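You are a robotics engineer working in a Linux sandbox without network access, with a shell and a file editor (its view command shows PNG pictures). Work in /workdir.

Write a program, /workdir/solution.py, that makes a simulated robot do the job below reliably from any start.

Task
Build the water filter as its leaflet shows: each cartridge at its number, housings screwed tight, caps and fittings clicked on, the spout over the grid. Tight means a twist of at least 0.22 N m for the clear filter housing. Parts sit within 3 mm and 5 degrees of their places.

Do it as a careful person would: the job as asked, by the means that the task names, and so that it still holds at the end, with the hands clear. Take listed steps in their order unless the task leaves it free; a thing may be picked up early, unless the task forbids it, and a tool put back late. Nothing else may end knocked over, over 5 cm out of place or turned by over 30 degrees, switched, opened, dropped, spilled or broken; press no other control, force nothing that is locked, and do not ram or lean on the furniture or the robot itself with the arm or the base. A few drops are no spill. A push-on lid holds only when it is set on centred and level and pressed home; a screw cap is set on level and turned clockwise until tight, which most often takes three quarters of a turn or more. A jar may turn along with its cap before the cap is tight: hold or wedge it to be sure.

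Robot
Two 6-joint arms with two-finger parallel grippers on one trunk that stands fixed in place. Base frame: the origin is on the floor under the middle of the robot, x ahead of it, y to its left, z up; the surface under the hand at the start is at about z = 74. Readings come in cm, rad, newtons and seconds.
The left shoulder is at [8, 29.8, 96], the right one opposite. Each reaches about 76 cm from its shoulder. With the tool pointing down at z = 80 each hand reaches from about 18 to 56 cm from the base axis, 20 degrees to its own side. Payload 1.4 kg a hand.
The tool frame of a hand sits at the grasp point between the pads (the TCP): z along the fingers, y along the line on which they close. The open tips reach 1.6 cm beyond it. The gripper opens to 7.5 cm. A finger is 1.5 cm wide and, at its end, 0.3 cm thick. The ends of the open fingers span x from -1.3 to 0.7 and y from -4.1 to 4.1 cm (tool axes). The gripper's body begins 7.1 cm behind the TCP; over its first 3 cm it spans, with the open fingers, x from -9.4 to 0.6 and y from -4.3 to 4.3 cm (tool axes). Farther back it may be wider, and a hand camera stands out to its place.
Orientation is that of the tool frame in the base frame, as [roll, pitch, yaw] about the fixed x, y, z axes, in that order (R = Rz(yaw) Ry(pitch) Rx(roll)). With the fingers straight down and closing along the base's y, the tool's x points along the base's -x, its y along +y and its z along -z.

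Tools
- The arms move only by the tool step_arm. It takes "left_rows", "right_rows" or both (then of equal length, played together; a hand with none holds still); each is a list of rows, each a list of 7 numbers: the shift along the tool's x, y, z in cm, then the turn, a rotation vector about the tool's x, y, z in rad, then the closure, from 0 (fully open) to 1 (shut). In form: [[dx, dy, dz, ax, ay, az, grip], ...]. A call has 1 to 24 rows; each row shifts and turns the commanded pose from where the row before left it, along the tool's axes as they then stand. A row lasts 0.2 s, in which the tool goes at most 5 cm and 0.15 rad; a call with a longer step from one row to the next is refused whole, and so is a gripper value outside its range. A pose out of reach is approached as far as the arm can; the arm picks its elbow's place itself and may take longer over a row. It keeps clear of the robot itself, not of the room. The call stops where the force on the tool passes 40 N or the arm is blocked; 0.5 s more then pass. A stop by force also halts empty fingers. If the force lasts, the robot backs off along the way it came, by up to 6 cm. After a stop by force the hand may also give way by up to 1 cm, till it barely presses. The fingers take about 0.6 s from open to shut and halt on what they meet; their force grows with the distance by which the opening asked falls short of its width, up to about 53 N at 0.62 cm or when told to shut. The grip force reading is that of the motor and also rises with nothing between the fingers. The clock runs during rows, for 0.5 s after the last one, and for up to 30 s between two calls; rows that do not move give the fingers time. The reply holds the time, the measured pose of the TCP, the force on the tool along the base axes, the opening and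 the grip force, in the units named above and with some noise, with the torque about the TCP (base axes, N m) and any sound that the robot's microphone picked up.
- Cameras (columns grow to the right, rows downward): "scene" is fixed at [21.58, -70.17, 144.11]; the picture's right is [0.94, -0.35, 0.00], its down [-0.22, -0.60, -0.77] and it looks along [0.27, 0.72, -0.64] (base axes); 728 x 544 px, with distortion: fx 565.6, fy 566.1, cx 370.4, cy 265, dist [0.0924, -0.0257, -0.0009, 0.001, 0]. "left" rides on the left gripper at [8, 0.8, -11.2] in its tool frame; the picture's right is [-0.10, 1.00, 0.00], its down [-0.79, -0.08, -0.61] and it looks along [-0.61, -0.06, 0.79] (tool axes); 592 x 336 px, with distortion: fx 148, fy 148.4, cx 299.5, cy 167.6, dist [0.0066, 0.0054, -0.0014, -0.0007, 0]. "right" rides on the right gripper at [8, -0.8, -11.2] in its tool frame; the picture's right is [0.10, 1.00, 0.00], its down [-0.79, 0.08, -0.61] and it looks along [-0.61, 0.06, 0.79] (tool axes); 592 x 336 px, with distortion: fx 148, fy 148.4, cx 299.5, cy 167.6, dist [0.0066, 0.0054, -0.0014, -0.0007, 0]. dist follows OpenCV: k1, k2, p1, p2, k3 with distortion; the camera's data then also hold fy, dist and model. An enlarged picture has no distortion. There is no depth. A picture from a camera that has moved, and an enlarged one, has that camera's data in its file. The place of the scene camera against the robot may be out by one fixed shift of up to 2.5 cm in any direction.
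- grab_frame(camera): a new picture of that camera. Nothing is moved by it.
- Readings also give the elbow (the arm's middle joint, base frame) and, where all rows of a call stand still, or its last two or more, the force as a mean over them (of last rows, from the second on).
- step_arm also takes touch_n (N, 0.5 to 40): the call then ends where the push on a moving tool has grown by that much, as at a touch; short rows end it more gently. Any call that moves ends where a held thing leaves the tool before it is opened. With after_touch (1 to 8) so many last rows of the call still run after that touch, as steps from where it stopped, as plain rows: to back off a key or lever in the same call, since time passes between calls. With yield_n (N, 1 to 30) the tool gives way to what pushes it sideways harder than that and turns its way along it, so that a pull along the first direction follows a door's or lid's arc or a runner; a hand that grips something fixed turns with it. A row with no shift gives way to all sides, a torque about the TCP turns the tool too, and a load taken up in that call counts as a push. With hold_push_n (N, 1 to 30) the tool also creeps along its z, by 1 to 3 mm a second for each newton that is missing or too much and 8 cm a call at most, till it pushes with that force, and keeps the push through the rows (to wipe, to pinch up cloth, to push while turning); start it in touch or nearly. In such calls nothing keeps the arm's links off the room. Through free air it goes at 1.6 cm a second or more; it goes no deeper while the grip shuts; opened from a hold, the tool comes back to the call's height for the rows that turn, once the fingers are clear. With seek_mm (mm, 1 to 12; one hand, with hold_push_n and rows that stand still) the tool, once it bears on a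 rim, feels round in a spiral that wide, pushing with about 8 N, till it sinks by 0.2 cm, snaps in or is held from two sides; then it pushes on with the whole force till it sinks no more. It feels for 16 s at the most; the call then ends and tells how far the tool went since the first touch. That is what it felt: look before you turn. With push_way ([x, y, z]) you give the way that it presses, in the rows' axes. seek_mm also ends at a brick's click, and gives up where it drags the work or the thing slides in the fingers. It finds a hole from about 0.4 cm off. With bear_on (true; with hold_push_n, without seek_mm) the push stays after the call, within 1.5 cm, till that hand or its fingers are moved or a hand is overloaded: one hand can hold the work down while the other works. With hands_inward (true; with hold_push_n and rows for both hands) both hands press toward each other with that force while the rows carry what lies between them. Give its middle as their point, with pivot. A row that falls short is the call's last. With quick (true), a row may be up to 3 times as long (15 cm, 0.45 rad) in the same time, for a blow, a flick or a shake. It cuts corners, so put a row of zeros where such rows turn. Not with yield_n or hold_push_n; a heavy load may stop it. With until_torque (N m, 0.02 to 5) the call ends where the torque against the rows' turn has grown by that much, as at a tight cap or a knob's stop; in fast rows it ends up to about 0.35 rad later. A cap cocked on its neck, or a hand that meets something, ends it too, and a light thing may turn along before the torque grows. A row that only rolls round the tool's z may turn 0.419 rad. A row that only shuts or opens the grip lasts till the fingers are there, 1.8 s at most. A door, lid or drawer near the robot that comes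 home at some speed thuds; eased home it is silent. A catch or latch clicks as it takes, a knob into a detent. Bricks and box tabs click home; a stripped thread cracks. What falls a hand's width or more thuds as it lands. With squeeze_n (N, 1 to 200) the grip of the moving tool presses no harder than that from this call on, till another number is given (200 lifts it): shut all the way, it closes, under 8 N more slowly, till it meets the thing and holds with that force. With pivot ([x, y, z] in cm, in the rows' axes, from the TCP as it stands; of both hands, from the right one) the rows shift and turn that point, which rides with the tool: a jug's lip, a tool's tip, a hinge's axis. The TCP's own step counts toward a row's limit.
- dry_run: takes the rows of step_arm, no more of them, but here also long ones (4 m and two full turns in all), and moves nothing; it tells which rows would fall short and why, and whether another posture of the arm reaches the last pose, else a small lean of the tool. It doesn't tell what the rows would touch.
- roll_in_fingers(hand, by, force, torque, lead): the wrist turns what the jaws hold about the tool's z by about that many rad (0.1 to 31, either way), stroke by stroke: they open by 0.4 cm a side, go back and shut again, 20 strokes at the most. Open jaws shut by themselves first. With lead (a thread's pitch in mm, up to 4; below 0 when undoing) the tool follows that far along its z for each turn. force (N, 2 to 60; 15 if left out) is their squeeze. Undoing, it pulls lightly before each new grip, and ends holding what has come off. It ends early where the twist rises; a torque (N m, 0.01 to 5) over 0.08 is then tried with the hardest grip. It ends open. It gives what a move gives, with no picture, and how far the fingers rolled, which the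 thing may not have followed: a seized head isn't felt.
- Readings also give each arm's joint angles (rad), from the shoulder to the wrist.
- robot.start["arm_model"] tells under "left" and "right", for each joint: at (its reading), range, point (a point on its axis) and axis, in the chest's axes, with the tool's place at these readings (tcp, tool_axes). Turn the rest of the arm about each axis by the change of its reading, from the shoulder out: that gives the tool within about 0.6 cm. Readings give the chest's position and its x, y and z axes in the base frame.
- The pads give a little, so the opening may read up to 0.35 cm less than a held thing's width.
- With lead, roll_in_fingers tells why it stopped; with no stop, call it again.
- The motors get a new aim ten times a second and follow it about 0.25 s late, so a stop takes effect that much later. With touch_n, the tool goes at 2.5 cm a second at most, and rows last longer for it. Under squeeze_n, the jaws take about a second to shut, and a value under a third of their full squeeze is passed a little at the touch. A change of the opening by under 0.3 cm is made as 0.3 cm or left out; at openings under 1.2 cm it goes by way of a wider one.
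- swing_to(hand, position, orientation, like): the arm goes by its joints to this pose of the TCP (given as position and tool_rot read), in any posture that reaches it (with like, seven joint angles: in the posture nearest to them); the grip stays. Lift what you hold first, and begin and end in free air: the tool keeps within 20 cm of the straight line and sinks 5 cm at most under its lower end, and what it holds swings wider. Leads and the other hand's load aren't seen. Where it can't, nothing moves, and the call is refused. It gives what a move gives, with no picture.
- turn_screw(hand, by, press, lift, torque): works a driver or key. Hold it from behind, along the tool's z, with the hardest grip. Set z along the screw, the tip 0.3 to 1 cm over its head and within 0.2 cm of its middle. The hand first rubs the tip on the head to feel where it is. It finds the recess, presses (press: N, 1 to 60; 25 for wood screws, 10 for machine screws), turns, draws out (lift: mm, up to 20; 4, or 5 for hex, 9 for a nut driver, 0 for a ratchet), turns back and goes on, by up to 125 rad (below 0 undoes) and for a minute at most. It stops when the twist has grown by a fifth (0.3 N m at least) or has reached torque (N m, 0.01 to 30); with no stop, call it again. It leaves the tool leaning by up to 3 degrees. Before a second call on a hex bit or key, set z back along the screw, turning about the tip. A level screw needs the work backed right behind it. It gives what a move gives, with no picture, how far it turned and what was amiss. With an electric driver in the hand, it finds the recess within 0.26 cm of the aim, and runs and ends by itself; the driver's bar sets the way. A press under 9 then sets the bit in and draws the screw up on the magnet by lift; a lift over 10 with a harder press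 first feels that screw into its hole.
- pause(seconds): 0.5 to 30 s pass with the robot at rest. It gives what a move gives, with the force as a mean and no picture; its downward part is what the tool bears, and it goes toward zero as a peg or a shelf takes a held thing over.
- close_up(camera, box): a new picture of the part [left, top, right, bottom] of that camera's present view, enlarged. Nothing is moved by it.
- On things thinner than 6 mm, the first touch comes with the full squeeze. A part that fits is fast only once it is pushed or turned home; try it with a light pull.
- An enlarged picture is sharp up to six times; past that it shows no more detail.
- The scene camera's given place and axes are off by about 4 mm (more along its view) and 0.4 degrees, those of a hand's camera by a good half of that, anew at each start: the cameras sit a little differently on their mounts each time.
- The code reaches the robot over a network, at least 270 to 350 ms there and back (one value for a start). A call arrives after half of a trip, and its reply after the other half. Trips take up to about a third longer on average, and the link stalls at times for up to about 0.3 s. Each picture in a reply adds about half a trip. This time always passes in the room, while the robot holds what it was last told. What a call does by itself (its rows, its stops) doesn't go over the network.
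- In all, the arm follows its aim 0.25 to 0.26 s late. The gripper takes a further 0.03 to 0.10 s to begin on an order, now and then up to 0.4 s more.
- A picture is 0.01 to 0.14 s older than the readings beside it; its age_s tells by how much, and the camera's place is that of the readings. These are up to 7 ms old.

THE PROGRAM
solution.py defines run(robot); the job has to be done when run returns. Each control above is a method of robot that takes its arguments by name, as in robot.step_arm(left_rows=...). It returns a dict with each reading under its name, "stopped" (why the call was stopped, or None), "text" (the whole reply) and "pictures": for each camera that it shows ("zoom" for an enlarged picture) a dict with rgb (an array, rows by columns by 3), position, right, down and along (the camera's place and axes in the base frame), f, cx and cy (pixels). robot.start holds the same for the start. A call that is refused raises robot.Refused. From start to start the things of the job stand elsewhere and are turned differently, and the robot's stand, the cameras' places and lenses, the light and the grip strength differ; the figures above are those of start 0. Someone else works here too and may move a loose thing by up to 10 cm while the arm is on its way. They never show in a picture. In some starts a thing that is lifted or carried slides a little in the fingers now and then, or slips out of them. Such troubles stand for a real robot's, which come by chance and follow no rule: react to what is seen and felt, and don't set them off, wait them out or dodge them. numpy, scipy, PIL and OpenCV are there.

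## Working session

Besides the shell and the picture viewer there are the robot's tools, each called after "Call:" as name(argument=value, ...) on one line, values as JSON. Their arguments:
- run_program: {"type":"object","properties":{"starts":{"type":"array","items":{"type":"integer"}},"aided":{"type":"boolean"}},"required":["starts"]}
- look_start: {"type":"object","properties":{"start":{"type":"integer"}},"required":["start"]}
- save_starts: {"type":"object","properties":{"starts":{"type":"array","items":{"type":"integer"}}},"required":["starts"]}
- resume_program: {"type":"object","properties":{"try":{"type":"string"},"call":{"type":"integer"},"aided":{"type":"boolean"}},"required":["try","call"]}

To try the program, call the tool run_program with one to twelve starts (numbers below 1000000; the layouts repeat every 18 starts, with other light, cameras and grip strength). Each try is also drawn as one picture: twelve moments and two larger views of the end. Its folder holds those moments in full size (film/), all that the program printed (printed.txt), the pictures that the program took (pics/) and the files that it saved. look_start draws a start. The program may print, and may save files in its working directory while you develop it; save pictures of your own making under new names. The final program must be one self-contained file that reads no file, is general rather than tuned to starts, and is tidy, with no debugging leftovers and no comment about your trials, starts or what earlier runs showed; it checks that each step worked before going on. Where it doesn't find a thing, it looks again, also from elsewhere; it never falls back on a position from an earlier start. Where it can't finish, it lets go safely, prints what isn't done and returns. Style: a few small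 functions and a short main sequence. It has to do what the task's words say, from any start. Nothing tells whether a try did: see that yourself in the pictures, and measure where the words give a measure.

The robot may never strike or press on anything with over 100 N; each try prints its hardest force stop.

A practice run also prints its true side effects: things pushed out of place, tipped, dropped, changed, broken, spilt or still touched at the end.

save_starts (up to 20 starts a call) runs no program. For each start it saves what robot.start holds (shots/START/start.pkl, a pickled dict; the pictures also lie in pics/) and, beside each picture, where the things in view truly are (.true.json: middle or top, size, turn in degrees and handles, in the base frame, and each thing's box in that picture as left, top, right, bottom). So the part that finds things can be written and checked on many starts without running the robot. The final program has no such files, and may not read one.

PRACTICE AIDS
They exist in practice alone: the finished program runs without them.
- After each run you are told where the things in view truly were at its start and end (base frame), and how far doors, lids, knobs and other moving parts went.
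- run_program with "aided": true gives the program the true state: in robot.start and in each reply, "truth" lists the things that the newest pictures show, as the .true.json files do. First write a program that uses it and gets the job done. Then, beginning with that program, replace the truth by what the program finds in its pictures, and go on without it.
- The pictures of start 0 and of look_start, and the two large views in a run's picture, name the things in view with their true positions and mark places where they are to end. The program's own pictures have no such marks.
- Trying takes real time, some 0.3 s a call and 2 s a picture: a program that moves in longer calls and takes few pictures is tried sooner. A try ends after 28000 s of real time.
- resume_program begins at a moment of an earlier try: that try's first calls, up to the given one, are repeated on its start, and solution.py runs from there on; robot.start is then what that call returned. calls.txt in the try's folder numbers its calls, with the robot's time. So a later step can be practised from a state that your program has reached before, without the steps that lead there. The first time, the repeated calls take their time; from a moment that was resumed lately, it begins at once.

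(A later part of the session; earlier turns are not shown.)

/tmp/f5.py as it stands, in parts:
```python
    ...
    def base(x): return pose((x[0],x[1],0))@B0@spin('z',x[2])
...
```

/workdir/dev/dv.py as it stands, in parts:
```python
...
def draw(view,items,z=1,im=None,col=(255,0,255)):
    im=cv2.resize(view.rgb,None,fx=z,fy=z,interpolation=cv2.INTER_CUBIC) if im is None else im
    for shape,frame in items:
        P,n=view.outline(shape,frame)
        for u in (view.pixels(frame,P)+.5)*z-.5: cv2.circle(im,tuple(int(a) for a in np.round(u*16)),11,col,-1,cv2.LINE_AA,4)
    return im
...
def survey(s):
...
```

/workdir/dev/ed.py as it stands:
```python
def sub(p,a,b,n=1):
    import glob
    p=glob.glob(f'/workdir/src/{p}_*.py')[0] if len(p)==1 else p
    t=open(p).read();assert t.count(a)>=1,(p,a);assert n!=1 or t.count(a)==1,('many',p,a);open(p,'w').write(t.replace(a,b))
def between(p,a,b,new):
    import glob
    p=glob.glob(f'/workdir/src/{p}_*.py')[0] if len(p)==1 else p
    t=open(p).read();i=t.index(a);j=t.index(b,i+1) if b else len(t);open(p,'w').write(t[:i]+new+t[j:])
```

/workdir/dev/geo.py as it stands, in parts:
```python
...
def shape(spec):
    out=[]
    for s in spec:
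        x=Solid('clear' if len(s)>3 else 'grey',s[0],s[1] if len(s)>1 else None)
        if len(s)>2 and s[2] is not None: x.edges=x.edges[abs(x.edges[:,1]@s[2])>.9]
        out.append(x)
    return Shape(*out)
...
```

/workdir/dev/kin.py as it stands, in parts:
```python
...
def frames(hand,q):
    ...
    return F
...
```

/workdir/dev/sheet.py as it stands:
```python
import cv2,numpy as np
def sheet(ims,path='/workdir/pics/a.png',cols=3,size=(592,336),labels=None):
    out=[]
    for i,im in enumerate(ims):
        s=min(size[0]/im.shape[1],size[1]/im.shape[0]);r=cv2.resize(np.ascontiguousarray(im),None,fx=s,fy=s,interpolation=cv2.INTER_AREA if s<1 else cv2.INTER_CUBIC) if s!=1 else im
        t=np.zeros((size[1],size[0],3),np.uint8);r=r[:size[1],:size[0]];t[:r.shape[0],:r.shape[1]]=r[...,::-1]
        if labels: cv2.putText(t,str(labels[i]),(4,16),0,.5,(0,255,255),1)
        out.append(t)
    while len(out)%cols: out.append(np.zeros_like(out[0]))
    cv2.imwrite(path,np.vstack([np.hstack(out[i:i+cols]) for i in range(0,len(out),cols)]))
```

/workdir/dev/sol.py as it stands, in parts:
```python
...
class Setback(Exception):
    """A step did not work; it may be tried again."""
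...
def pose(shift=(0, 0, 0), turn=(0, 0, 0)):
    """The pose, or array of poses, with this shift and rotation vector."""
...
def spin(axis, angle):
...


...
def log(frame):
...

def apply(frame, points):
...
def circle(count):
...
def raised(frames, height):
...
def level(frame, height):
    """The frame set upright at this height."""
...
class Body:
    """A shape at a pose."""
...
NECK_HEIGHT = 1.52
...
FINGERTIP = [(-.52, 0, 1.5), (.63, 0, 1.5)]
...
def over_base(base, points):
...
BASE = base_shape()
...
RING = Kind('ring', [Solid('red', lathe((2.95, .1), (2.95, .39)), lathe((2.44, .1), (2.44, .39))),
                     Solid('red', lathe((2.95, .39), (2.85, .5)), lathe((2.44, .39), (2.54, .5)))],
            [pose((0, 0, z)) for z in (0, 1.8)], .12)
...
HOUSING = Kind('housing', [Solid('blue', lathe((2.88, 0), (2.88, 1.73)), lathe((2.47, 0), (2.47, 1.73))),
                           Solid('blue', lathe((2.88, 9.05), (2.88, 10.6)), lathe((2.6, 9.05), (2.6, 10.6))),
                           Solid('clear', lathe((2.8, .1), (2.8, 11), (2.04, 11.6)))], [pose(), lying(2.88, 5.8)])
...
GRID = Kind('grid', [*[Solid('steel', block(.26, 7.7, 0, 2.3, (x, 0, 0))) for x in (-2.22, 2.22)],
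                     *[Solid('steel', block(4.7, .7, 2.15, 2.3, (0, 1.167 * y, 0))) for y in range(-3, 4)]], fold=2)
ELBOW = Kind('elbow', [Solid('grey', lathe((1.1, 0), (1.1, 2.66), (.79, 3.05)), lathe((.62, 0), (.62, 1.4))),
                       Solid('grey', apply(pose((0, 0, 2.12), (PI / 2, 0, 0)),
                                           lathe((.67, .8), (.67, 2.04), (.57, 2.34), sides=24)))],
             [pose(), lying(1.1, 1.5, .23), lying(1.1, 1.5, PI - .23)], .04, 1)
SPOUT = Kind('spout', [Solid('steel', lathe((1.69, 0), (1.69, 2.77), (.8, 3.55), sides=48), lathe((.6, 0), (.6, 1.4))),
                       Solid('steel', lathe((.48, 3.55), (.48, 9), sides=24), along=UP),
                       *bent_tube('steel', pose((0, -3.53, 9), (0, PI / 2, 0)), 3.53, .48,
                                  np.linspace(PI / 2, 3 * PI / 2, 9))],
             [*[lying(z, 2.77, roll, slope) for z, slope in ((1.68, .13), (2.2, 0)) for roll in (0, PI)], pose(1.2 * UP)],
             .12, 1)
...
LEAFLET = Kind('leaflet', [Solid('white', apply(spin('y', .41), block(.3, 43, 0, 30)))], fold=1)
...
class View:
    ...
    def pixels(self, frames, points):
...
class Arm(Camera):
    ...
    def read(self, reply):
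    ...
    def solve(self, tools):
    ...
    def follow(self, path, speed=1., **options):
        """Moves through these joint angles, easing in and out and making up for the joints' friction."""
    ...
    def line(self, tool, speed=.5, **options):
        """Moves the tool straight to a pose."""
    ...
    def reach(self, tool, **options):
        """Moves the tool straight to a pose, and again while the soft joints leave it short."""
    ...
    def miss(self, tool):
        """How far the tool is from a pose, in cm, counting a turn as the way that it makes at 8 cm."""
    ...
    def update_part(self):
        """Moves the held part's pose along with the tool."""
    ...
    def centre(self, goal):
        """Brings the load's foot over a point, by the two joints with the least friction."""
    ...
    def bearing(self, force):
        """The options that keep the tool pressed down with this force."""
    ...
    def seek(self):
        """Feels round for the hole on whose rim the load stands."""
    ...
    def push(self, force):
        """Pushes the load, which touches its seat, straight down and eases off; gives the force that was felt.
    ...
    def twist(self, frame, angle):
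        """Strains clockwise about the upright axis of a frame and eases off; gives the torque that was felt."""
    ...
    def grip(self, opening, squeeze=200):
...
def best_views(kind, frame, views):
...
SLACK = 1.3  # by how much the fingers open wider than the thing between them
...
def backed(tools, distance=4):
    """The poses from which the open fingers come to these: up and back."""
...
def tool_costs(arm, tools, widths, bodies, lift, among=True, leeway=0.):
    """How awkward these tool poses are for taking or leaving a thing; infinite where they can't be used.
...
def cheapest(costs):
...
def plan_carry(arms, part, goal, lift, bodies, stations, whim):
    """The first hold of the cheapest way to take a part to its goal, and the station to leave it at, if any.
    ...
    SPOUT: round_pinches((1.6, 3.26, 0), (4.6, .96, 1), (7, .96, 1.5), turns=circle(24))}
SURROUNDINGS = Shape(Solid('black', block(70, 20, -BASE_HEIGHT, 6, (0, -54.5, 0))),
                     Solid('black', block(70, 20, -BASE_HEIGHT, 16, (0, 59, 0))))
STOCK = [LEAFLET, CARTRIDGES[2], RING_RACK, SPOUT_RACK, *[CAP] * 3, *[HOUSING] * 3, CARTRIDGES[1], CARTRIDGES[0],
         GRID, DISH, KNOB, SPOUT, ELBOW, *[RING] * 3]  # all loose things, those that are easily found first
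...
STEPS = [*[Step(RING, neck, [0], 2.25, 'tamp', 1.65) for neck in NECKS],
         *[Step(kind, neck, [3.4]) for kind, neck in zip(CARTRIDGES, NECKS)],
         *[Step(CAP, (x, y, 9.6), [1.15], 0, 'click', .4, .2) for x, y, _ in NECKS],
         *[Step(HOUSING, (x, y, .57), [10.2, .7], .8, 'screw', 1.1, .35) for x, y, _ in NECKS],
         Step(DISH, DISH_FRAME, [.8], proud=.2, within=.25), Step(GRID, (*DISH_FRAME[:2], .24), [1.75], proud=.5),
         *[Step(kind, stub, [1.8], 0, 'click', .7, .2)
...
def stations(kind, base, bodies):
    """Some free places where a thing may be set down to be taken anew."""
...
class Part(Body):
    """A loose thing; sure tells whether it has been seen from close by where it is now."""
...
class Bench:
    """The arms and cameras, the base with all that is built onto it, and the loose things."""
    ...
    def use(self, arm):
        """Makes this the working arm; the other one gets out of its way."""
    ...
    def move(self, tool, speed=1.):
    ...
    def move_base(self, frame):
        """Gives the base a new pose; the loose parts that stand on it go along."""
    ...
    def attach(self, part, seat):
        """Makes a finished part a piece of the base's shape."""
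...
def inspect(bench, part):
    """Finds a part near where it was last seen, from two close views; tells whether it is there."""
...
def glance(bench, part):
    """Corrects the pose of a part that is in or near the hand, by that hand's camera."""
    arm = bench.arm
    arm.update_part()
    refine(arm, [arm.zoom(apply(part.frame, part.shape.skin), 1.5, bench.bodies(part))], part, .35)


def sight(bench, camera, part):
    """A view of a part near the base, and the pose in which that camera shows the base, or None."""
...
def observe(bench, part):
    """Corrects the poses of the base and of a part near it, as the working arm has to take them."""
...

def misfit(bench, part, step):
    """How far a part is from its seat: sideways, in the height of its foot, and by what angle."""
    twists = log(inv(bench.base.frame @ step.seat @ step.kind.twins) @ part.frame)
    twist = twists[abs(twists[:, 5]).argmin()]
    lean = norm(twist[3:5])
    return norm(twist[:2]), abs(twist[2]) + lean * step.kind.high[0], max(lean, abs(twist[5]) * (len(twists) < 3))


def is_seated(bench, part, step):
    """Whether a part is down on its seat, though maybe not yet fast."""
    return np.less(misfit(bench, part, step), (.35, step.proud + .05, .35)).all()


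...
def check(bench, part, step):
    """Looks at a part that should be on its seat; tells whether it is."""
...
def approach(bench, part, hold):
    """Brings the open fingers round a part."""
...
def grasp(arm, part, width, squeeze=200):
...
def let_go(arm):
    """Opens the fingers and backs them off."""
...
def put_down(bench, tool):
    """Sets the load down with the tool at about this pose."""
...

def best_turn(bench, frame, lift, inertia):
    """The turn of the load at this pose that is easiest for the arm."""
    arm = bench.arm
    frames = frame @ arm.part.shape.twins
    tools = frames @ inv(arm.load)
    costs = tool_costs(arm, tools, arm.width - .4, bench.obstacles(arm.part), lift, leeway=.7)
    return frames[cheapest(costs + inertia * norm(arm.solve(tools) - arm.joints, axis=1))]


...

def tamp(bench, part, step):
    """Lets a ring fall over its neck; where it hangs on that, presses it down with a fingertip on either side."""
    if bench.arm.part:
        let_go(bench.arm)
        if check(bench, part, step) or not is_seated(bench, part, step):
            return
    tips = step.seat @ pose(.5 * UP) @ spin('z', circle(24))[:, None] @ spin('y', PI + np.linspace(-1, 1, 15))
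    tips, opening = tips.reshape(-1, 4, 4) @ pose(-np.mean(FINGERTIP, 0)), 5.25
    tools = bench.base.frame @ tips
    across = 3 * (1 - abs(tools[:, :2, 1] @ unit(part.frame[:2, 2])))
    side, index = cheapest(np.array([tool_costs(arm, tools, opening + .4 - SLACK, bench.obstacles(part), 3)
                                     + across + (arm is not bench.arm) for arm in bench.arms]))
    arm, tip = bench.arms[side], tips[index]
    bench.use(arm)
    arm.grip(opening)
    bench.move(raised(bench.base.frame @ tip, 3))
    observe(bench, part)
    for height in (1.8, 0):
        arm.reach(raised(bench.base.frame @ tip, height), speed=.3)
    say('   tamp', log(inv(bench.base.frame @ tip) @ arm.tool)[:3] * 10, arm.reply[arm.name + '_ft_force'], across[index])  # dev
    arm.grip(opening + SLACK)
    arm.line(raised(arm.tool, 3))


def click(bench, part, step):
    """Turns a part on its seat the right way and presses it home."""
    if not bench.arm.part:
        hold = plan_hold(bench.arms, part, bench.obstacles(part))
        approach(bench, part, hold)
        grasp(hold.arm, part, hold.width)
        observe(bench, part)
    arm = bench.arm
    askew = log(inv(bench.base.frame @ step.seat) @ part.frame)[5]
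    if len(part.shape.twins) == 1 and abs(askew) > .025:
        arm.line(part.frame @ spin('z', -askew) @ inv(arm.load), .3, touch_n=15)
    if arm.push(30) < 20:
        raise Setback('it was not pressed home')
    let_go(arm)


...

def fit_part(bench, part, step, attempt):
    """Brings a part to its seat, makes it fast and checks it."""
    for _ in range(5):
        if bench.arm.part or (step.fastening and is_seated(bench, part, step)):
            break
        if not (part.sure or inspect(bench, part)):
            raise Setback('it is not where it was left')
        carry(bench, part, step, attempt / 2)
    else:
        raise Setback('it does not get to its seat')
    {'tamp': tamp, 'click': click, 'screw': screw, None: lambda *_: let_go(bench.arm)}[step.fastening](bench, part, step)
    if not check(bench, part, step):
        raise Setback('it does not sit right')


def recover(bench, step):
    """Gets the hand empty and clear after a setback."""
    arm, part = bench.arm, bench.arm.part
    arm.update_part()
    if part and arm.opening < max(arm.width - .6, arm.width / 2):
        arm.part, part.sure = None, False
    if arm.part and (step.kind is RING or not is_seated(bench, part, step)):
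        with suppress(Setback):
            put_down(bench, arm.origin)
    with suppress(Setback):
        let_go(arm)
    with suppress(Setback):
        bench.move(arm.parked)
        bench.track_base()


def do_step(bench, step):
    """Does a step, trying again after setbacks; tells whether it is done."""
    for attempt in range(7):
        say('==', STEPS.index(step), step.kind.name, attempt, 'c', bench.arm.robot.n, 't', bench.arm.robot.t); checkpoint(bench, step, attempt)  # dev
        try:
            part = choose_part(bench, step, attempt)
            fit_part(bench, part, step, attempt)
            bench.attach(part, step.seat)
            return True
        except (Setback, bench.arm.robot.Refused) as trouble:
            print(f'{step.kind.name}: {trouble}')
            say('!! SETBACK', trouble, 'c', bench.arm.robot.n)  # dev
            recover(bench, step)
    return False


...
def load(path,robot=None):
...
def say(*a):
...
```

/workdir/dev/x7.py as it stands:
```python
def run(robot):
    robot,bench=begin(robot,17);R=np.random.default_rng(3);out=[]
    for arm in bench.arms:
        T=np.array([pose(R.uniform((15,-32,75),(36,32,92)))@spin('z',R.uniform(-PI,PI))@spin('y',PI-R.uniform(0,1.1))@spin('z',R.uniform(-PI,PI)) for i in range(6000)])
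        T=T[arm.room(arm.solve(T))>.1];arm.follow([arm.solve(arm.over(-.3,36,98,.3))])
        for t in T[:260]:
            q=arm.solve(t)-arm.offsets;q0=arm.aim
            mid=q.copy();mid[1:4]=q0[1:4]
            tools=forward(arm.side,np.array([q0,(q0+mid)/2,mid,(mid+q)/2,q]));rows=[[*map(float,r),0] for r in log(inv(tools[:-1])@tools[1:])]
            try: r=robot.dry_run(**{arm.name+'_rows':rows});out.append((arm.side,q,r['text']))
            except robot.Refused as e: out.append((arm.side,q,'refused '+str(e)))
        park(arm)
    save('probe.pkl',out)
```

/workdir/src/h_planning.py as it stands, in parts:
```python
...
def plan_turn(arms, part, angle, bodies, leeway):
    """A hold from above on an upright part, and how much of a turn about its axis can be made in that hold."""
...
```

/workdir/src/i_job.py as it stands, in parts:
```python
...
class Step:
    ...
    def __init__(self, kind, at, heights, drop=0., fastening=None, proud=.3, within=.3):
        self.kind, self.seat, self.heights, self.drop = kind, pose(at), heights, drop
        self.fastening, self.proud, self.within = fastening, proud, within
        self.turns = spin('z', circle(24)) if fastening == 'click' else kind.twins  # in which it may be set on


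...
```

```bash
cd /workdir; cat dev/harness.py dev/build.py dev/x11.py dev/p1.py dev/dv.py dev/f5.sh dev/ed.py; ls dev runs
```

```text
import pickle,time,sys,resource
np.set_printoptions(precision=3,suppress=True,linewidth=200)
class Logged:
    def __init__(s,robot,first=0): s._r=robot;s.start=pickle.load(open('/workdir/shots/0/start.pkl','rb')) if RESUME else robot.start;s.Refused=robot.Refused;s.n=first;s.log=[];s.t=robot.start.get('time_s',0)
    def __getattr__(s,name):
        f=getattr(s._r,name)
        def call(**k):
            s.n+=1;w=time.time();r=f(**k);WALL[name]=WALL.get(name,0)+time.time()-w;s.t=r.get('time_s',s.t)
            s.last=r;note_call(s.n,name,k,r);s.truth=r.get('truth') or getattr(s,'__dict__').get('truth')
            return r
        return call
def note_call(n,name,k,r):
    if name=='close_up': return
    h='left' if 'left_rows' in k else 'right';rows=k.get(h+'_rows',[])
    s=[l for l in r['text'].split('\n') if not l.startswith(('left_','right_','chest','time_s','left joints','right joints'))]
    with open('calls.log','a') as f: f.write(f"{n} {r.get('time_s')} {name} {h} rows {len(rows)} {({a:b for a,b in k.items() if 'rows' not in a and a!='push_way'})} p {r.get(h+'_position')} F {r.get(h+'_ft_force')} w {r.get(h+'_gripper_width')} {r.get('stopped')} | {' '.join(s)}\n")
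def _named():
    return {id(v):k for k,v in globals().items() if k.isupper() and type(v).__name__ in('Shape','Kind') and k!='_'}|{id(v):f'CARTRIDGES[{i}]' for i,v in enumerate(CARTRIDGES)}
def save(path,obj):
    names=_named()
    class P(pickle.Pickler):
        def persistent_id(s,o):
            if isinstance(o,Logged): return 'robot'
            if isinstance(o,type) and o.__name__ in globals() and globals()[o.__name__] is o: return o.__name__
            return names.get(id(o))
    with open(path,'wb') as f: P(f).dump(obj)
def load(path,robot=None):
    class U(pickle.Unpickler):
        def persistent_load(s,k): return robot if k=='robot' else eval(k)
    with open(path,'rb') as f: return U(f).load()
WALL={};T0=time.time();KEEP=False;RESUME=None;STOP=99;SHOTS=[];LOG=[]
def say(*a):
    t=' '.join(str(np.round(x,2)) if isinstance(x,(float,np.ndarray,np.floating)) else str(x) for x in a);LOG.append(t)
    with open('trace.txt','a') as f: f.write(t+'\n')
def shot(view,items,label=''):
    im=view.rgb.copy()
    for shape,frame in items:
        P,n=view.outline(shape,frame)
        for u in view.pixels(frame,P): cv2.circle(im,tuple(int(a) for a in np.round(u*16)),14,(255,0,255),-1,cv2.LINE_AA,4)
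    cv2.putText(im,f'{len(SHOTS)} {label}',(4,18),0,.6,(255,255,0),2);cv2.imwrite(f'shot{len(SHOTS):03d}.jpg',im[...,::-1]);SHOTS.append(label)
def trace(tag,*a):
    if a and isinstance(a[0],Fit):
        fit,views,shape,guess=a;m=apply(guess,[shape.middle])[0];d=apply(fit.frame,[shape.middle])[0]-m
        say(f'  {tag} #{len(SHOTS)} {getattr(shape,"name","")} sup {fit.support:.2f} n {fit.found:.0f}',*([f'ov {fit.overlap:.2f}'] if hasattr(fit,'overlap') else []),'d',np.round(d*10,1),'mm tilt',np.degrees(np.arccos(np.clip(fit.frame[:3,2]@guess[:3,2],-1,1))).round(1))
        if KEEP:
            vs=[]
            for v in views:
                w=View.__new__(View);w.__dict__={k:x for k,x in v.__dict__.items() if k not in('smooth','tints')};vs.append(w)
            save(f'fit{len(SHOTS):03d}.pkl',(tag,vs,shape,guess,fit.frame))
        for v in views: shot(v,[(shape,fit.frame)],tag)
    else: say(' ',tag,*a)
def state(arm,goal=None):
    r=arm.reply;n=arm.name;s=[l for l in r['text'].split('\n') if not l.startswith(('left_','right_','chest','time_s','left joints','right joints','right_','left_'))]
    T=arm.tool@(arm.load.frame if arm.load else np.eye(4));d=[] if goal is None else ['off',np.round((T-goal)[:3,3]*10,1),np.degrees(T[:2,2]).round(1)]
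    say('   c',arm.robot.n,'t',r['time_s'],*d,'F',r[n+'_ft_force'],'Tz',r[n+'_ft_torque'][2],'w',arm.opening,r[n+'_finger_force'],'|',*s)
def truth_of(robot,part):
    T=[x for x in robot.__dict__.get('truth') or [] if all(w in x['name'] for w in part.shape.name.split())]
    if not T: return None
    x=min(T,key=lambda x:norm(x['centre']-part.middle));return x['centre'],x['tilt'],x['yaw']
def checkpoint(bench,step,attempt):
    bench.base.shape.__dict__.pop('grid',None) if bench.base.shape is not BASE else 0
    say('   wall',round((time.time()-T0)/60,1),'cpu',round(time.process_time()/60,1),{k:round(v/60,1) for k,v in WALL.items()},'MB',resource.getrusage(0).ru_maxrss//1024)
    save(f'state{bench.arm.robot.n}.pkl',(bench,bench.arm.robot.n,STEPS.index(step)))
    if STEPS.index(step)>=STOP: raise SystemExit
def resumed(bench,left):
    if not RESUME: return False
    robot=bench.arm.robot;old,robot.n,i=load('/workdir/runs/'+RESUME,robot);bench.__dict__.update(old.__dict__);del left[:i];return True
def note_move(arm,before,goal,trail,count,options,stopped):
    with open('moves.txt','a') as f: f.write(' '.join(map(str,[arm.robot.n,arm.side,count,int('touch_n' in options),int('hold_push_n' in options),int(bool(stopped)),*np.r_[before,goal,arm.joints,trail,arm.aim-arm.angles].round(5)]))+'\n')
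import glob,sys
def build(extra=None,path='/workdir/dev/sol.py',harness=True):
    t='\n\n'.join(open(f).read().strip('\n')+'\n' for f in sorted(glob.glob('/workdir/src/?_*.py')))
    if not harness:
        import re;t=re.sub(r'(?m)^.*# dev\n','',t).replace('# final: ','')
    if harness: t+='\n\n'+open('/workdir/dev/harness.py').read()
    if extra: t+='\n\n'+open(extra).read()
    import os
    open(path+str(os.getpid()),'w').write(t);os.replace(path+str(os.getpid()),path)
if __name__=='__main__':
    build()
    if len(sys.argv)>1: build(None if sys.argv[1]=='final' else sys.argv[1],'/workdir/solution.py',sys.argv[1]!='final')
KEEP=True
STEPS=STEPS[12:]
_obs=Bench.obstacles
def _obstacles(self,without=None): return _obs(self,without)+[Body(HOUSING,self.base.frame@pose((x,y,.57))) for x,y,_ in NECKS]
Bench.obstacles=_obstacles
exec(open('/workdir/dev/dv.py').read())
import sol
def quiet(*a): LOG.append(' '.join(str(np.round(x,0).astype(int)) if isinstance(x,(float,np.floating)) else str(x) for x in a))
sol.say=quiet
ONLY=os.environ.get('ONLY','')
for s in map(int,sys.argv[1:]):
    S=survey(s);bench=Bench.__new__(Bench);bench.arms=S['arms'];b=S['base'];bench.base=Body(BASE,b);bench.stock=list(STOCK)
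    bench.loose=[Part(x.shape,x.frame) for x in load(f'/workdir/dev/found{s}.pkl')[1:]];line=[];t=time.process_time()
    for step in STEPS:
        kind=step.kind;seat=b@step.seat
        part=min([x for x in bench.loose if x.shape is kind],key=lambda x:norm(x.frame[:3,3]-seat[:3,3]));txt=''
        if ONLY in kind.name:
          for hop in range(5):
            ob=bench.obstacles(part)
            try: h,st=plan_carry(bench.arms,part,raised(seat,step.drop),step.heights[0]+2,ob,lambda:stations(kind,b,ob),0)
            except Setback: txt+='NONE';break
            w=LOG[-1].split();txt+=f'{w[1][0]}{w[2]}({w[-2]},{w[-1]})'
            if st is None: break
            part.frame=st;txt+='^' if st[2,3]>77 else ''
          part.frame=seat
          if kind is HOUSING:
            try: h,a=plan_stroke(bench.arms,part,bench.obstacles(part));txt+=f'/{np.degrees(a):.0f}'
            except Setback: txt+='/NONE'
          line.append(kind.name[:3]+':'+txt)
        part.frame=seat;bench.attach(part,step.seat)
    print(s,f'{time.process_time()-t:.0f}s',' '.join(line),flush=True)
import os;os.environ["OMP_NUM_THREADS"]=os.environ["OPENBLAS_NUM_THREADS"]="1"
import sys,pickle,json,time;sys.path.insert(0,'/workdir/dev')
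import build as _b;_b.build()
from sol import *
from sheet import sheet
np.set_printoptions(precision=3,suppress=True,linewidth=200)
def campose(p):
    T=np.eye(4);u,_,v=np.linalg.svd(np.array([p['right'],p['down'],p['along']]).T);T[:3,:3]=u@v;T[:3,3]=p['position'];return T
def toolof(r,hand):
    T=np.eye(4);T[:3,:3]=Rotation.from_euler('xyz',r[hand+'_tool_rot']).as_matrix();T[:3,3]=r[hand+'_position'];return T
def draw(view,items,z=1,im=None,col=(255,0,255)):
    im=cv2.resize(view.rgb,None,fx=z,fy=z,interpolation=cv2.INTER_CUBIC) if im is None else im
    for shape,frame in items:
        P,n=view.outline(shape,frame)
        for u in (view.pixels(frame,P)+.5)*z-.5: cv2.circle(im,tuple(int(a) for a in np.round(u*16)),11,col,-1,cv2.LINE_AA,4)
    return im
def truth(s):
    out={}
    for c in('scene','left','right'):
        t=json.load(open(f'/workdir/shots/{s%18}/pics/000_{c}.true.json'));t=t if isinstance(t,list) else t.get('things',t)
        for x in t: out[tuple(x['centre'])]=x
    return list(out.values())
def rundir(s): return f'/workdir/runs/{"009" if s in (0,1,2,4,5,6,7,8) else "010"}_start{s}'
def survey(s):
    if isinstance(s,int):
        S=load(rundir(s)+'/survey.pkl')
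        for i,v in enumerate(S['views']):
            tool=v.camera@inv(S['arms'][i>6].mount);v.blockers=[Body(FINGERS[k],tool@pose((0,k*3.75,0))) for k in(-1,1)]
        return S
    import glob
    d='/workdir/runs/'+s;f=sorted(glob.glob(d+'/state*.pkl'),key=lambda f:int(f.split('state')[-1][:-4]))[0];b,n,_=load(f)
    k=sum(1 for l in open(d+'/calls.txt') if 'close_up' in l and int(l.split()[0])<=n);fs=sorted(glob.glob(d+'/pics/*_zoom.json'),key=lambda f:int(f.split('/')[-1].split('_')[0]))[k-14:k];views=[]
    for i,f in enumerate(fs):
        p=json.load(open(f));p['rgb']=cv2.imread(f[:-4]+'png')[...,::-1].copy();a=b.arms[i>6];a.note(campose(p)@inv(a.stated_mount));a.opening=7.5;views.append(View(p,a.camera,a.hand()))
    return dict(arms=b.arms,base=b.base.frame,views=views)
def ortho(views,x0,x1,y0,y1,z,k=10,how='near'):
    X,Y=np.meshgrid(np.arange(x1,x0,-1/k),np.arange(y1,y0,-1/k),indexing='ij');P=np.dstack([X,Y,X*0+z]);best=np.full(X.shape,-1.);im=np.zeros(X.shape+(3,),np.uint8)
    for v in views:
        at=v.pixels(np.eye(4),P);ok=((at>0)&(at<v.size-1)).all(-1);w=np.where(ok,unit(v.camera[:3,3]-P)[...,2],-2)
        c=sample(v.rgb,at);m=w>best;im[m]=c[m];best[m]=w[m]
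    return im
View.table=Camera.table=None;Arm.mishaps=[]
(python /workdir/dev/f1.py 3 9 10 11 12 0 1 2 4 026_start5 026_start0 > /tmp/a1.txt &  python /workdir/dev/f1.py 13 14 15 16 17 5 6 7 8 026_start2 026_start17 > /tmp/a2.txt; wait); cat /tmp/a1.txt /tmp/a2.txt | python -c "
import sys,re,numpy as np,collections
D=collections.defaultdict(list)
for l in sys.stdin:
    w=l.split();bad=[]
    for i,(n,v) in enumerate(zip(w[2::2],w[3::2])):
        e,s,o=v.strip('!').split('/');D[n+('R' if i in(2,3) else '')].append((float(e or 'nan'),int(s),int(o)))
        if '!' in v: bad.append(n+' '+v)
    if bad: print(w[0],w[1],bad)
print('; '.join(f'{k} {np.median(v,0)} {np.min(v,0)[1:]}' for k,v in D.items()))
"
def sub(p,a,b,n=1):
    import glob
    p=glob.glob(f'/workdir/src/{p}_*.py')[0] if len(p)==1 else p
    t=open(p).read();assert t.count(a)>=1,(p,a);assert n!=1 or t.count(a)==1,('many',p,a);open(p,'w').write(t.replace(a,b))
def between(p,a,b,new):
    import glob
    p=glob.glob(f'/workdir/src/{p}_*.py')[0] if len(p)==1 else p
    t=open(p).read();i=t.index(a);j=t.index(b,i+1) if b else len(t);open(p,'w').write(t[:i]+new+t[j:])
dev:
__pycache__
b1.py
build.py
cal.pkl
cal2.pkl
dv.py
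ed.py
eng0.py
f1.py
f2.py
f5.sh
found0.pkl
found026_start0.pkl
found026_start17.pkl
found026_start2.pkl
found026_start5.pkl
found1.pkl
found10.pkl
found11.pkl
found12.pkl
found13.pkl
found14.pkl
found15.pkl
found16.pkl
found17.pkl
found2.pkl
found3.pkl
found4.pkl
found5.pkl
found6.pkl
found7.pkl
found8.pkl
found9.pkl
gauge.pkl
geo.py
harness.py
kin.py
p1.py
p2.py
s1.py
sheet.py
show.py
sol.py
src_ctx4
src_ctx6
trunk.pkl
x1.py
x10.py
x11.py
x12.py
x2.py
x3.py
x4.py
x5.py
x6.py
x7.py
x8.py
x9.py
xk.py
xlib.py

runs:
002_start0
003_start0
004_start0
004_start1
004_start4
005_start0
005_start1
006_start1
006_start10
007_start0
007_start15
008_start0
008_start15
009_start0
009_start1
009_start2
009_start3
009_start4
009_start5
009_start6
009_start7
009_start8
010_start10
010_start11
010_start12
010_start13
010_start14
010_start15
010_start16
010_start17
010_start3
010_start9
011_start17
012_start17
013_start17
014_start17
015_start17
016_start17
017_start17
018_start17
019_start17
020_start17
021_start17
022_start17
023_start17
024_start17
025_start17
026_start0
026_start17
026_start2
026_start5
027_start0
027_start17
027_start2
027_start5
028_start0
029_start0
030_start1
030_start15
030_start3
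030_start4
030_start6
030_start9
031_start0
```

```bash
cd /workdir/dev; cat > /tmp/e3.py <<'EOF'
exec(open('/workdir/dev/ed.py').read())
between('k','def best_turn(','def tamp(','''def best_turn(bench, frames, lift, inertia):
    """Of these poses of the load, the one that is easiest for the arm."""
    arm = bench.arm
    tools = frames @ inv(arm.load)
    costs = tool_costs(arm, tools, arm.width - .4, bench.obstacles(arm.part), lift, leeway=.7)
    return frames[cheapest(costs + inertia * norm(arm.solve(tools) - arm.joints, axis=1))]


def line_up(bench, places, height):
    """Brings the load upright and centred to a height over a place on the base, given in all turns that will do."""
    arm, part = bench.arm, bench.arm.part
    for attempt, rise in enumerate((2, 0, 0, 0, 0, 0)):
        goal = best_turn(bench, bench.base.frame @ places, height + 2, 2 if attempt else .2)
        tool = raised(goal, height + rise) @ inv(arm.load)
        if arm.miss(raised(tool, (arm.tool - tool)[2, 3])) > 1.5:
            bench.move(tool, .8)
        elif arm.reach(tool, touch_n=16):
            raise Setback('it has met something')
        local = inv(bench.base.frame) @ goal
        observe(bench, part)
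        off = log(inv(raised(bench.base.frame @ local, height)) @ part.frame)
        say('   off', rise, off[:3] * 10, np.degrees(off[3:]).round(1), 'c', arm.robot.n)  # dev
        askew = max(norm(off[3:5]) / 2, abs(off[5]) * (len(places) == 2))
        if rise == 0 and max(norm(off[:2]) / .3, abs(off[2]) / .3, askew / .022) < .9 + attempt / 6:
            return arm.centre((bench.base.frame @ local)[:3, 3])
    raise Setback('it can\\'t be lined up')


def set_on(bench, places, step):
    """Lines the load up over a place on the base and lowers it; tells whether it got down there."""
    arm, part = bench.arm, bench.arm.part
    for height in step.heights:
        line_up(bench, places, height)
    if step.kind is RING:
        return True
    arm.update_part()
    arm.line(raised(arm.tool, (bench.base.frame @ places[0] - part.frame)[2, 3] - .3), .3, touch_n=10)
    for feel in (False, True):
        if feel:
            arm.seek()
        observe(bench, part)
        off = log(inv(bench.base.frame @ places[0]) @ part.frame)
        say('   down', off[:3] * 10, np.degrees(np.arccos(part.frame[2, 2])).round(1), arm.reply[arm.name + '_ft_force'], 'c', arm.robot.n)  # dev
        if off[2] < step.proud - step.drop:
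            return True
    arm.line(raised(arm.tool, step.heights[-1] + 1))
    return False


def carry(bench, part, step, leeway):
    """Takes a part to its seat, where it ends held; or to a station, from where it can be taken better."""
    obstacles, places = bench.obstacles(part), raised(step.seat, step.drop) @ step.turns
    hold, station = plan_carry(bench.arms, part, bench.base.frame @ places, step.heights[0] + 2, obstacles,
                               lambda: stations(part.shape, bench.base.frame, bench.table, obstacles), leeway)
    approach(bench, part, hold)
    grasp(hold.arm, part, hold.width)
    if hold.arm.line(raised(hold.arm.tool, 3), touch_n=18):
        raise Setback('it did not come free')
    glance(bench, part)
    if station is not None:
        if not over_base(bench.base.frame, [station[:3, 3]]):
            return put_down(bench, best_turn(bench, station @ part.shape.twins, 3, .2) @ inv(hold.arm.load))
        places = inv(bench.base.frame) @ station @ step.turns
    if step.kind is RING:
        places = raised(step.seat, NECK_HEIGHT + .3 - apply(inv(hold.arm.load), FINGERTIP)[:, 2].min()) @ step.turns
    if not any(set_on(bench, places, step) for _ in range(3)):
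        raise Setback('it does not go in')
    if station is not None:
        let_go(hold.arm)
        observe(bench, part)


''')
sub('k','def tamp(bench, part, step):','def tamp(bench, part, step, leeway):')
sub('k','bench.obstacles(part), 3)\n                                     + across','bench.obstacles(part), 3, leeway=leeway)\n                                     + across')
between('k','def click(',None,'''def swivel(bench, part, step, leeway):
    """Takes a part on its seat from above and turns it toward its proper way; tells whether it has got there."""
    if bench.arm.part:
        let_go(bench.arm)
        observe(bench, part)
    hold, most = plan_turn(bench.arms, part, misturn(bench, part, step), bench.obstacles(part), leeway)
    arm = hold.arm
    approach(bench, part, hold)
    grasp(arm, part, hold.width)
    for _ in range(4):
        observe(bench, part)
        angle = misturn(bench, part, step)
        say('   swivel', np.degrees(angle), 'foot', (inv(bench.base.frame @ step.seat) @ part.frame)[:3, 3] * 10, 'lean', np.degrees(np.arccos(part.frame[2, 2])), arm.reply[arm.name + '_ft_force'], arm.reply[arm.name + '_ft_torque'], 'c', arm.robot.n)  # dev
        if abs(angle) < .025:
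            break
        partly, axis = abs(angle) > abs(most) + .15, pose(part.frame[:3, 3])
        turns = spin('z', np.linspace(0, most if partly else angle, 9)[1:])
        if arm.follow(arm.solve(axis @ turns @ inv(axis) @ arm.tool), .5, until_torque=.6):
            raise Setback('it does not turn')
        if partly:
            return False
    return True


def click(bench, part, step, leeway):
    """Turns a part on its seat the right way and presses it home."""
    if len(part.shape.twins) == 1 or not bench.arm.part:
        if not any(swivel(bench, part, step, leeway) for _ in range(5)):
            raise Setback('it does not get the right way round')
    if bench.arm.push(30 + 25 * leeway) < 20:
        raise Setback('it was not pressed home')
    let_go(bench.arm)


def screw(bench, part, step, leeway):
    """Screws a housing on, stroke by stroke, until it bears well over the twist asked for."""
    if bench.arm.part:
        let_go(bench.arm)
        observe(bench, part)
    part.frame = bench.base.frame @ raised(step.seat, .4)
    hold, angle = plan_turn(bench.arms, part, -2.6, bench.obstacles(part), leeway)
    arm, turns = hold.arm, spin('z', np.linspace(0, angle, 13)) @ hold.grasp
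    bench.use(arm)
    arm.grip(hold.width + SLACK)
    bench.move(backed(part.frame @ hold.grasp))
    for _ in range(int(28 / -angle) + 3):
        seen = sight(bench, arm, part)[1]
        if seen is not None:
            bench.move_base(seen, part.frame[:3, 3])
        if arm.miss(part.frame @ hold.grasp) > .3:
            arm.reach(part.frame @ hold.grasp, touch_n=18)
        grasp(arm, part, hold.width, 25)
        stopped = arm.follow(arm.solve(part.frame @ turns[1:]), .7, until_torque=.3, **arm.bearing(5))
        torque = arm.twist(part.frame, .09) if stopped else 0
        say('   turned', (stopped or '')[:30], torque, arm.reply[arm.name + '_ft_force'], 'c', arm.robot.n)  # dev
        arm.part, reached = None, np.argmin([arm.miss(tool) for tool in part.frame @ turns])
        if torque > .4:
            return let_go(arm)
        arm.grip(hold.width + SLACK)
        arm.follow(arm.solve(part.frame @ turns[reached::-1]), 1.2)
    raise Setback('it does not get tight')
''')
between('j','def misfit(','def is_seated','''def misturn(bench, part, step):
    """The turn about the upright that would set a part its proper way."""
    turns = inv(level(part.frame, 0)) @ bench.base.frame @ step.kind.twins
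    return min(log(turns)[:, 5], key=abs) * (len(turns) < 3)


def misfit(bench, part, step):
    """How far a part is from its seat: sideways, in the height of its foot, by its lean and by its turn."""
    local = inv(bench.base.frame @ step.seat) @ part.frame
    lean = np.arccos(min(local[2, 2], 1))
    return norm(local[:2, 3]), abs(local[2, 3]) + lean * step.kind.high[0], lean, abs(misturn(bench, part, step))


''')
sub('i',"""        self.turns = spin('z', circle(24)) if fastening == 'click' else kind.twins  # in which it may be set on
""","""        self.turns = spin('z', np.radians(SWIVELS[kind])) if kind in SWIVELS else kind.twins
""")
sub('i',"SURROUNDINGS =","SWIVELS = {ELBOW: range(-165, 180, 15), SPOUT: range(-165, 50, 15)}  # the turns in which these may be set on, in degrees\nSURROUNDINGS =")
between('l','def fit_part(','def recover(','''def fit_part(bench, part, step, leeway):
    """Brings a part to its seat, makes it fast and checks it."""
    for _ in range(5):
        if bench.arm.part or (step.fastening and is_seated(bench, part, step)):
            break
        if not (part.sure or inspect(bench, part)):
            raise Setback('it is not where it was left')
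        carry(bench, part, step, leeway)
    else:
        raise Setback('it does not get to its seat')
    if step.fastening:
        {'tamp': tamp, 'click': click, 'screw': screw}[step.fastening](bench, part, step, leeway)
    else:
        let_go(bench.arm)
    if not check(bench, part, step):
        raise Setback('it does not sit right')


''')
sub('l',"""    arm.update_part()
    if part and""","""    arm.mishaps.append(arm.goal)
    arm.update_part()
    if part and""")
sub('l',"""    for attempt in range(7):
""","""    for arm in bench.arms:
        arm.mishaps = []
    for attempt in range(7):
""")
sub('l',"fit_part(bench, part, step, attempt)\n","fit_part(bench, part, step, min(attempt / 10, .3))\n")
sub('/workdir/dev/harness.py',"    if STEPS.index(step)>=STOP: raise SystemExit","    if STEPS.index(step)>=STOP or attempt>=TRIES or time.time()-T0>LIMIT*60: raise SystemExit")
sub('/workdir/dev/harness.py',"STOP=99;","STOP=99;TRIES=4;LIMIT=110;")
EOF
python /tmp/e3.py
cat > p1.py <<'EOF'
exec(open('/workdir/dev/dv.py').read())
import sol
def quiet(*a): LOG.append(' '.join(str(np.round(x,0).astype(int)) if isinstance(x,(float,np.floating)) else str(x) for x in a))
sol.say=quiet
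ONLY=os.environ.get('ONLY','')
for s in map(int,sys.argv[1:]):
    S=survey(s);bench=Bench.__new__(Bench);bench.arms=S['arms'];b=bench.table=S['base'];bench.base=Body(BASE,b);bench.stock=list(STOCK)
    bench.loose=[Part(x.shape,x.frame) for x in load(f'/workdir/dev/found{s}.pkl')[1:]];line=[];t=time.process_time()
    for step in STEPS:
        kind=step.kind;seat=b@step.seat
        part=min([x for x in bench.loose if x.shape is kind],key=lambda x:norm(x.frame[:3,3]-seat[:3,3]));txt=''
        if any(o in kind.name for o in ONLY.split(',')):
          goals=raised(seat,step.drop)@step.turns;h=None
          for hop in range(5):
            ob=bench.obstacles(part)
            for lee in (0,.15,.3):
                try: h,st=plan_carry(bench.arms,part,goals,step.heights[0]+2,ob,lambda:stations(kind,b,b,ob),lee);break
                except Setback: txt+='!';h=None
            if h is None: txt+='NONE';break
            w=LOG[-1].split();txt+=f'{w[1][0]}{w[2]}({w[-4]},{w[-3]})'
            if st is None: break
            part.frame=st;txt+='^' if st[2,3]>77 else ''
          part.frame=seat
          try:
            if kind is HOUSING: h,a=plan_turn(bench.arms,part,-2.6,bench.obstacles(part),0);txt+=f'/{np.degrees(a):.0f}'
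            if kind in SWIVELS and h:
                bench.arm=h.arm;h.arm.part,h.arm.load,h.arm.width=part,inv(h.grasp),h.width
                part.frame=best_turn(bench,goals,step.heights[0]+2,0);h.arm.part=None
                for k in range(5):
                    m=misturn(bench,part,step);h,a=plan_turn(bench.arms,part,m,bench.obstacles(part),0);w=LOG[-1].split();txt+=f'/{h.arm.name[0]}{np.degrees(a):.0f}@{w[-2]}'
                    part.frame=part.frame@spin('z',a)
                    if abs(a-m)<.01: break
          except Setback: txt+='/NONE'
          line.append(kind.name[:3]+':'+txt)
        part.frame=seat;bench.attach(part,step.seat)
    print(s,f'{time.process_time()-t:.0f}s',' '.join(line),flush=True)
EOF
time (python p1.py 0 1 2 3 4 5 6 7 8 > /tmp/p1a.txt 2>&1 & python p1.py 9 10 11 12 13 14 15 16 17 > /tmp/p1b.txt 2>&1; wait); cat /tmp/p1a.txt /tmp/p1b.txt
```

```text
0 28s rin:r5(42,42) rin:r5(28,28) rin:r5(8,7) whi:l3(21,21) bla:l4(28,28) ora:l4(35,35) cap:l5(19,21) cap:l7(28,28) cap:l8(35,35) hou:l9(15,15)l4(13,77)/-135 hou:l4(35,35)/-122 hou:l5(49,49)/-108 dis:l9(29,28) gri:r6(14,14) elb:r6(28,63)/r110@35/r55@35 kno:r4(6,7) spo:r7(57,42)/l138@14/l27@21
1 44s rin:r4(11,14) rin:r4(7,7) rin:r4(2,0) whi:l3(21,21) bla:l3(28,28) ora:r3(14,14) cap:!l9(8,7) cap:r6(12,14) cap:r6(27,28) hou:l9(14,15)l4(27,63)/-122 hou:l4(42,42)/-122 hou:l4(49,49)/-149 dis:r16(1,0)r7(28,28) gri:r5(7,7) elb:r13(4,6)r5(27,63)/r-123@35/r-27@0 kno:r3(8,7) spo:r10(4,16)r5(27,70)/l94@14/r41@7
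2 39s rin:r8(46,49) rin:r6(37,35) rin:r5(31,28) whi:l4(28,28) bla:l4(35,35) ora:l4(42,42) cap:l13(1,0)l6(28,28) cap:l8(35,35) cap:l8(42,42) hou:l4(35,35)/-122 hou:l10(35,36)l4(20,70)/-108 hou:l11(42,43)l4(27,63)/-95 dis:l10(29,28) gri:r6(33,35) elb:!!l16(7,6)l5(27,63)/r-109@35/r-41@7 kno:r5(21,21) spo:l9(49,63)/l105@7
3 50s rin:l5(36,35) rin:r5(16,21) rin:r4(8,7) whi:l2(7,7) bla:l3(14,14) ora:l3(14,14) cap:l4(7,7) cap:l4(6,7) cap:l4(7,7) hou:l7(6,84)/-149 hou:l3(21,21)/-135 hou:l5(146,56)/-122 dis:r8(21,21) gri:!!!NONE elb:!!!NONE kno:r5(27,28) spo:l10(8,16)l4(27,70)/l122@14/l14@14
4 23s rin:l5(44,42) rin:r6(29,28) rin:r4(18,14) whi:l3(6,7) bla:l3(15,14) ora:l3(14,14) cap:l4(6,7) cap:l5(7,7) cap:l6(14,14) hou:l3(21,21)/-149 hou:l4(35,56)/-135 hou:l4(28,28)/-122 dis:l9(28,28) gri:r9(1,0)l4(7,7) elb:l12(2,2)l5(27,63)/r-95@35/r-55@7 kno:l3(2,0) spo:r5(24,70)/l135@14
/workdir/dev/sol.py:1244: RuntimeWarning: invalid value encountered in arccos
  say('  plan', arms[arm].name, totals.min(), first[arm, index], 'station' if end else '', 'lean', *(np.degrees(np.arccos(-(f @ grasps.frames[index])[2, 2])).round() for f in (part.frame, ends[end] if end else goals[0])), 'w', grasps.widths[index])  # dev
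/workdir/dev/p1.py:3: RuntimeWarning: invalid value encountered in cast
  def quiet(*a): LOG.append(' '.join(str(np.round(x,0).astype(int)) if isinstance(x,(float,np.floating)) else str(x) for x in a))
5 37s rin:r5(21,21) rin:r4(7,7) rin:r4(8,7) whi:l2(14,14) bla:l3(21,21) ora:l3(28,28) cap:l5(7,7) cap:l5(22,21) cap:l7(28,28) hou:l8(15,15)l3(34,56)/-135 hou:l3(28,28)/-122 hou:l7(125,35)/-149 dis:r12(7,7)r8(28,28) gri:r6(0,-9223372036854775808) elb:l13(2,2)l5(27,63)/r-109@35/r-41@7 kno:r3(1,-9223372036854775808) spo:r8(28,63)/l93@14/l27@21
6 45s rin:l7(29,28) rin:r5(29,28) rin:r5(5,14) whi:l3(14,14) bla:l3(14,14) ora:l3(21,21) cap:l6(7,7) cap:l5(7,7) cap:l6(20,21) hou:l3(20,21)/-149 hou:l9(165,165)l3(41,49)/-135 hou:l5(138,49)/-122 dis:l10(27,28) gri:l5(36,35) elb:!!l14(3,2)l5(27,63)/r-95@35/r-55@7 kno:r5(42,42) spo:r6(27,63)/l107@14/l13@14
7 25s rin:r6(49,42) rin:r6(36,28) rin:r4(13,14) whi:l3(14,14) bla:l4(21,21) ora:l4(28,28) cap:l4(14,14) cap:l5(22,21) cap:l5(28,28) hou:l4(28,28)/-122 hou:l5(6,84)/-108 hou:l5(145,56)/-122 dis:l12(2,0)l7(28,28) gri:r5(28,28) elb:!r17(8,17)l5(27,63)/r-109@35/r-41@7 kno:r3(6,7) spo:l5(56,56)/l-15@14
8 38s rin:r6(44,42) rin:r6(31,28) rin:r5(10,7) whi:l3(14,14) bla:l4(21,21) ora:l4(28,28) cap:l6(8,7) cap:l7(21,21) cap:l8(27,28) hou:l4(28,28)/-122 hou:l9(15,15)l3(41,49)/-122 hou:l10(42,43)l4(41,49)/-108 dis:l11(29,28) gri:r5(28,28) elb:l12(5,6)l5(27,63)/r-109@35/r-41@7 kno:r3(7,7) spo:l6(31,63)/l107@14/l13@14
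9 52s rin:r4(8,7) rin:r4(1,0) rin:r3(1,0) whi:l2(7,7) bla:l3(14,14) ora:l3(21,21) cap:l4(8,7) cap:l4(7,7) cap:l6(21,21) hou:l4(5,84)/-149 hou:l9(43,43)l3(41,49)/-135 hou:l6(6,84)/-149 dis:l14(4,7)l7(28,28) gri:r10(28,28)r4(28,28) elb:!!!NONE kno:r2(7,7) spo:l5(32,56)/l123@14/l27@28
10 45s rin:r6(35,35) rin:!r9(42,21) rin:r4(6,7) whi:l3(7,7) bla:l3(14,14) ora:l3(21,21) cap:l4(6,7) cap:l5(7,7) cap:l6(21,21) hou:l6(6,84)/-149 hou:l6(153,63)/-149 hou:l4(35,35)/-122 dis:r13(2,0)r8(28,28) gri:r7(7,7) elb:!!r19(11,18)r5(27,63)/l96@0/l69@0 kno:r3(6,7) spo:r6(6,84)/l108@14/l27@14
11 45s rin:r5(45,42) rin:r5(29,28) rin:r4(8,7) whi:l3(14,14) bla:l3(21,21) ora:l4(28,28) cap:l4(13,14) cap:l9(8,7) cap:l6(28,28) hou:l10(158,158)l3(41,49)/-122 hou:l4(28,28)/-108 hou:l5(145,56)/-122 dis:l8(27,28) gri:r9(0,0)l4(7,7) elb:!l14(4,2)l5(27,63)/r-109@35/r-41@7 kno:r3(7,7) spo:l16(26,30)l4(27,70)/l151@14/l14@14
12 37s rin:r6(45,42) rin:r6(27,28) rin:r5(34,28) whi:l3(14,14) bla:l3(21,21) ora:l4(28,28) cap:l5(7,7) cap:l5(21,21) cap:l7(27,28) hou:l6(138,49)/-135 hou:l4(28,28)/-122 hou:l7(13,77)/-122 dis:l9(27,28) gri:r5(27,28) elb:!!!NONE kno:r4(6,7) spo:r11(3,16)r5(27,70)/l122@14/l14@14
13 14s rin:r6(36,35) rin:r5(21,21) rin:r5(21,21) whi:l3(21,21) bla:l4(31,28) ora:l4(42,42) cap:l6(21,21) cap:l6(27,28) cap:l8(42,42) hou:l4(34,35)/-108 hou:l6(138,49)/-95 hou:l5(41,49)/-108 dis:r10(29,28) gri:r5(28,28) elb:l8(26,63)/r-109@35/r-41@7 kno:r3(6,7) spo:r8(25,70)/l123@14/l27@21
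14 36s rin:r6(44,42) rin:r5(29,28) rin:r5(20,21) whi:l3(14,14) bla:l4(21,21) ora:l3(28,28) cap:l5(13,14) cap:!l14(1,0)l6(21,21) cap:l7(28,28) hou:l4(27,28)/-122 hou:l4(35,35)/-108 hou:l9(36,36)l4(41,49)/-122 dis:r9(29,28) gri:r9(0,0)l4(7,7) elb:r13(2,6)r6(27,63)/r120@35 kno:r3(14,14) spo:r6(12,84)/l136@14/l14@14
15 24s rin:r6(42,42) rin:r6(36,35) rin:r5(28,28) whi:l4(28,28) bla:l4(35,35) ora:l4(42,42) cap:l6(28,28) cap:l6(34,35) cap:l8(41,42) hou:l8(160,70)/-108 hou:l10(35,36)l4(41,49)/-81 hou:l10(1,91)/-95 dis:r9(34,35) gri:r5(27,28) elb:r5(29,63)/r96@35/r69@35 kno:r3(28,28) spo:r8(6,84)/l94@14/l27@21/l13@21
16 59s rin:r8(50,49) rin:r7(35,35) rin:r6(29,28) whi:l3(21,21) bla:l4(28,28) ora:l4(35,35) cap:l7(21,21) cap:l9(23,21) cap:l13(1,0)l7(35,35) hou:!l14(42,43)l4(20,70)/-122 hou:l4(35,35)/-108 hou:l7(152,63)/-95 dis:l9(28,28) gri:r10(1,0)r6(35,35) elb:l5(22,63)/r-109@35/r-41@7 kno:r4(34,35) spo:r6(27,70)/l121@14/l14@14
17 22s rin:r4(7,7) rin:r4(13,7) rin:r4(13,7) whi:l3(21,21) bla:l4(28,28) ora:r4(28,28) cap:r5(21,21) cap:r6(14,14) cap:r6(28,28) hou:l4(35,35)/-108 hou:l4(41,42)/-122 hou:l5(57,56)/-149 dis:l12(28,28) gri:r5(28,28) elb:r12(3,2)r6(41,49)/r90@35 kno:r3(6,7) spo:r7(61,56)/l124@14/r41@7
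real	5m52.944s
user	10m55.382s
sys	0m11.618s
```

```bash
cd /workdir/dev; cat > /tmp/q1.py <<'EOF'
exec(open('/workdir/dev/dv.py').read())
ims=[]
for s,kind in ((3,GRID),(3,ELBOW),(9,ELBOW),(12,ELBOW),(2,ELBOW),(6,ELBOW),(10,ELBOW),(7,ELBOW),(11,ELBOW)):
    S=survey(s);F=load(f'/workdir/dev/found{s}.pkl');p=[x for x in F if x.shape is kind][0];m=p.middle
    print(s,kind.name,m.round(1),'base',S['base'][:2,3].round(1),'z',p.frame[:3,2].round(2),'y',p.frame[:3,1].round(2))
    v=best_views(kind,p.frame,S['views'])[0];im=draw(v,[(x.shape,x.frame) for x in F if x.shape is not LEAFLET],2);c=(v.pixels(np.eye(4),[m])[0]*2).astype(int)
    im=cv2.copyMakeBorder(im,200,200,200,200,0)[c[1]:c[1]+400,c[0]:c[0]+400].copy();cv2.putText(im,f'{s} {kind.name}',(4,18),0,.6,(255,255,0),2);ims.append(im)
cv2.imwrite('/workdir/pics/a.png',np.vstack([np.hstack(ims[i:i+3]) for i in(0,3,6)])[...,::-1])
EOF
python /tmp/q1.py
```

```text
3 grid [ 28.1 -27.6  75.3] base [39.1 10.6] z [0.01 0.   1.  ] y [-0.95  0.32  0.01]
3 elbow [52.2 11.8 75. ] base [39.1 10.6] z [-0.49  0.87 -0.01] y [0.86 0.48 0.18]
9 elbow [ 17.9 -38.1  74.8] base [37.   1.2] z [ 0.55 -0.83  0.08] y [-0.82 -0.52  0.23]
12 elbow [59.5  7.8 74.8] base [47.4  7.8] z [-0.94  0.33  0.03] y [0.33 0.93 0.15]
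2 elbow [35.5 11.2 74.5] base [53.8  6. ] z [ 0.98 -0.16  0.15] y [-0.2  -0.93  0.3 ]
6 elbow [27.3 15.9 74.4] base [44.2 12.5] z [ 0.89 -0.45  0.03] y [-0.44 -0.87  0.23]
10 elbow [27.1 14.9 74.4] base [43.1  7.2] z [ 0.93 -0.37  0.05] y [-0.36 -0.87  0.34]
7 elbow [ 29.  -31.8  74.4] base [48.4  6.7] z [-0.75 -0.66 -0.04] y [-0.63  0.68  0.38]
11 elbow [39.6 23.1 74.5] base [47.6  6.5] z [ 0.07 -1.    0.04] y [-0.97 -0.06  0.24]
```

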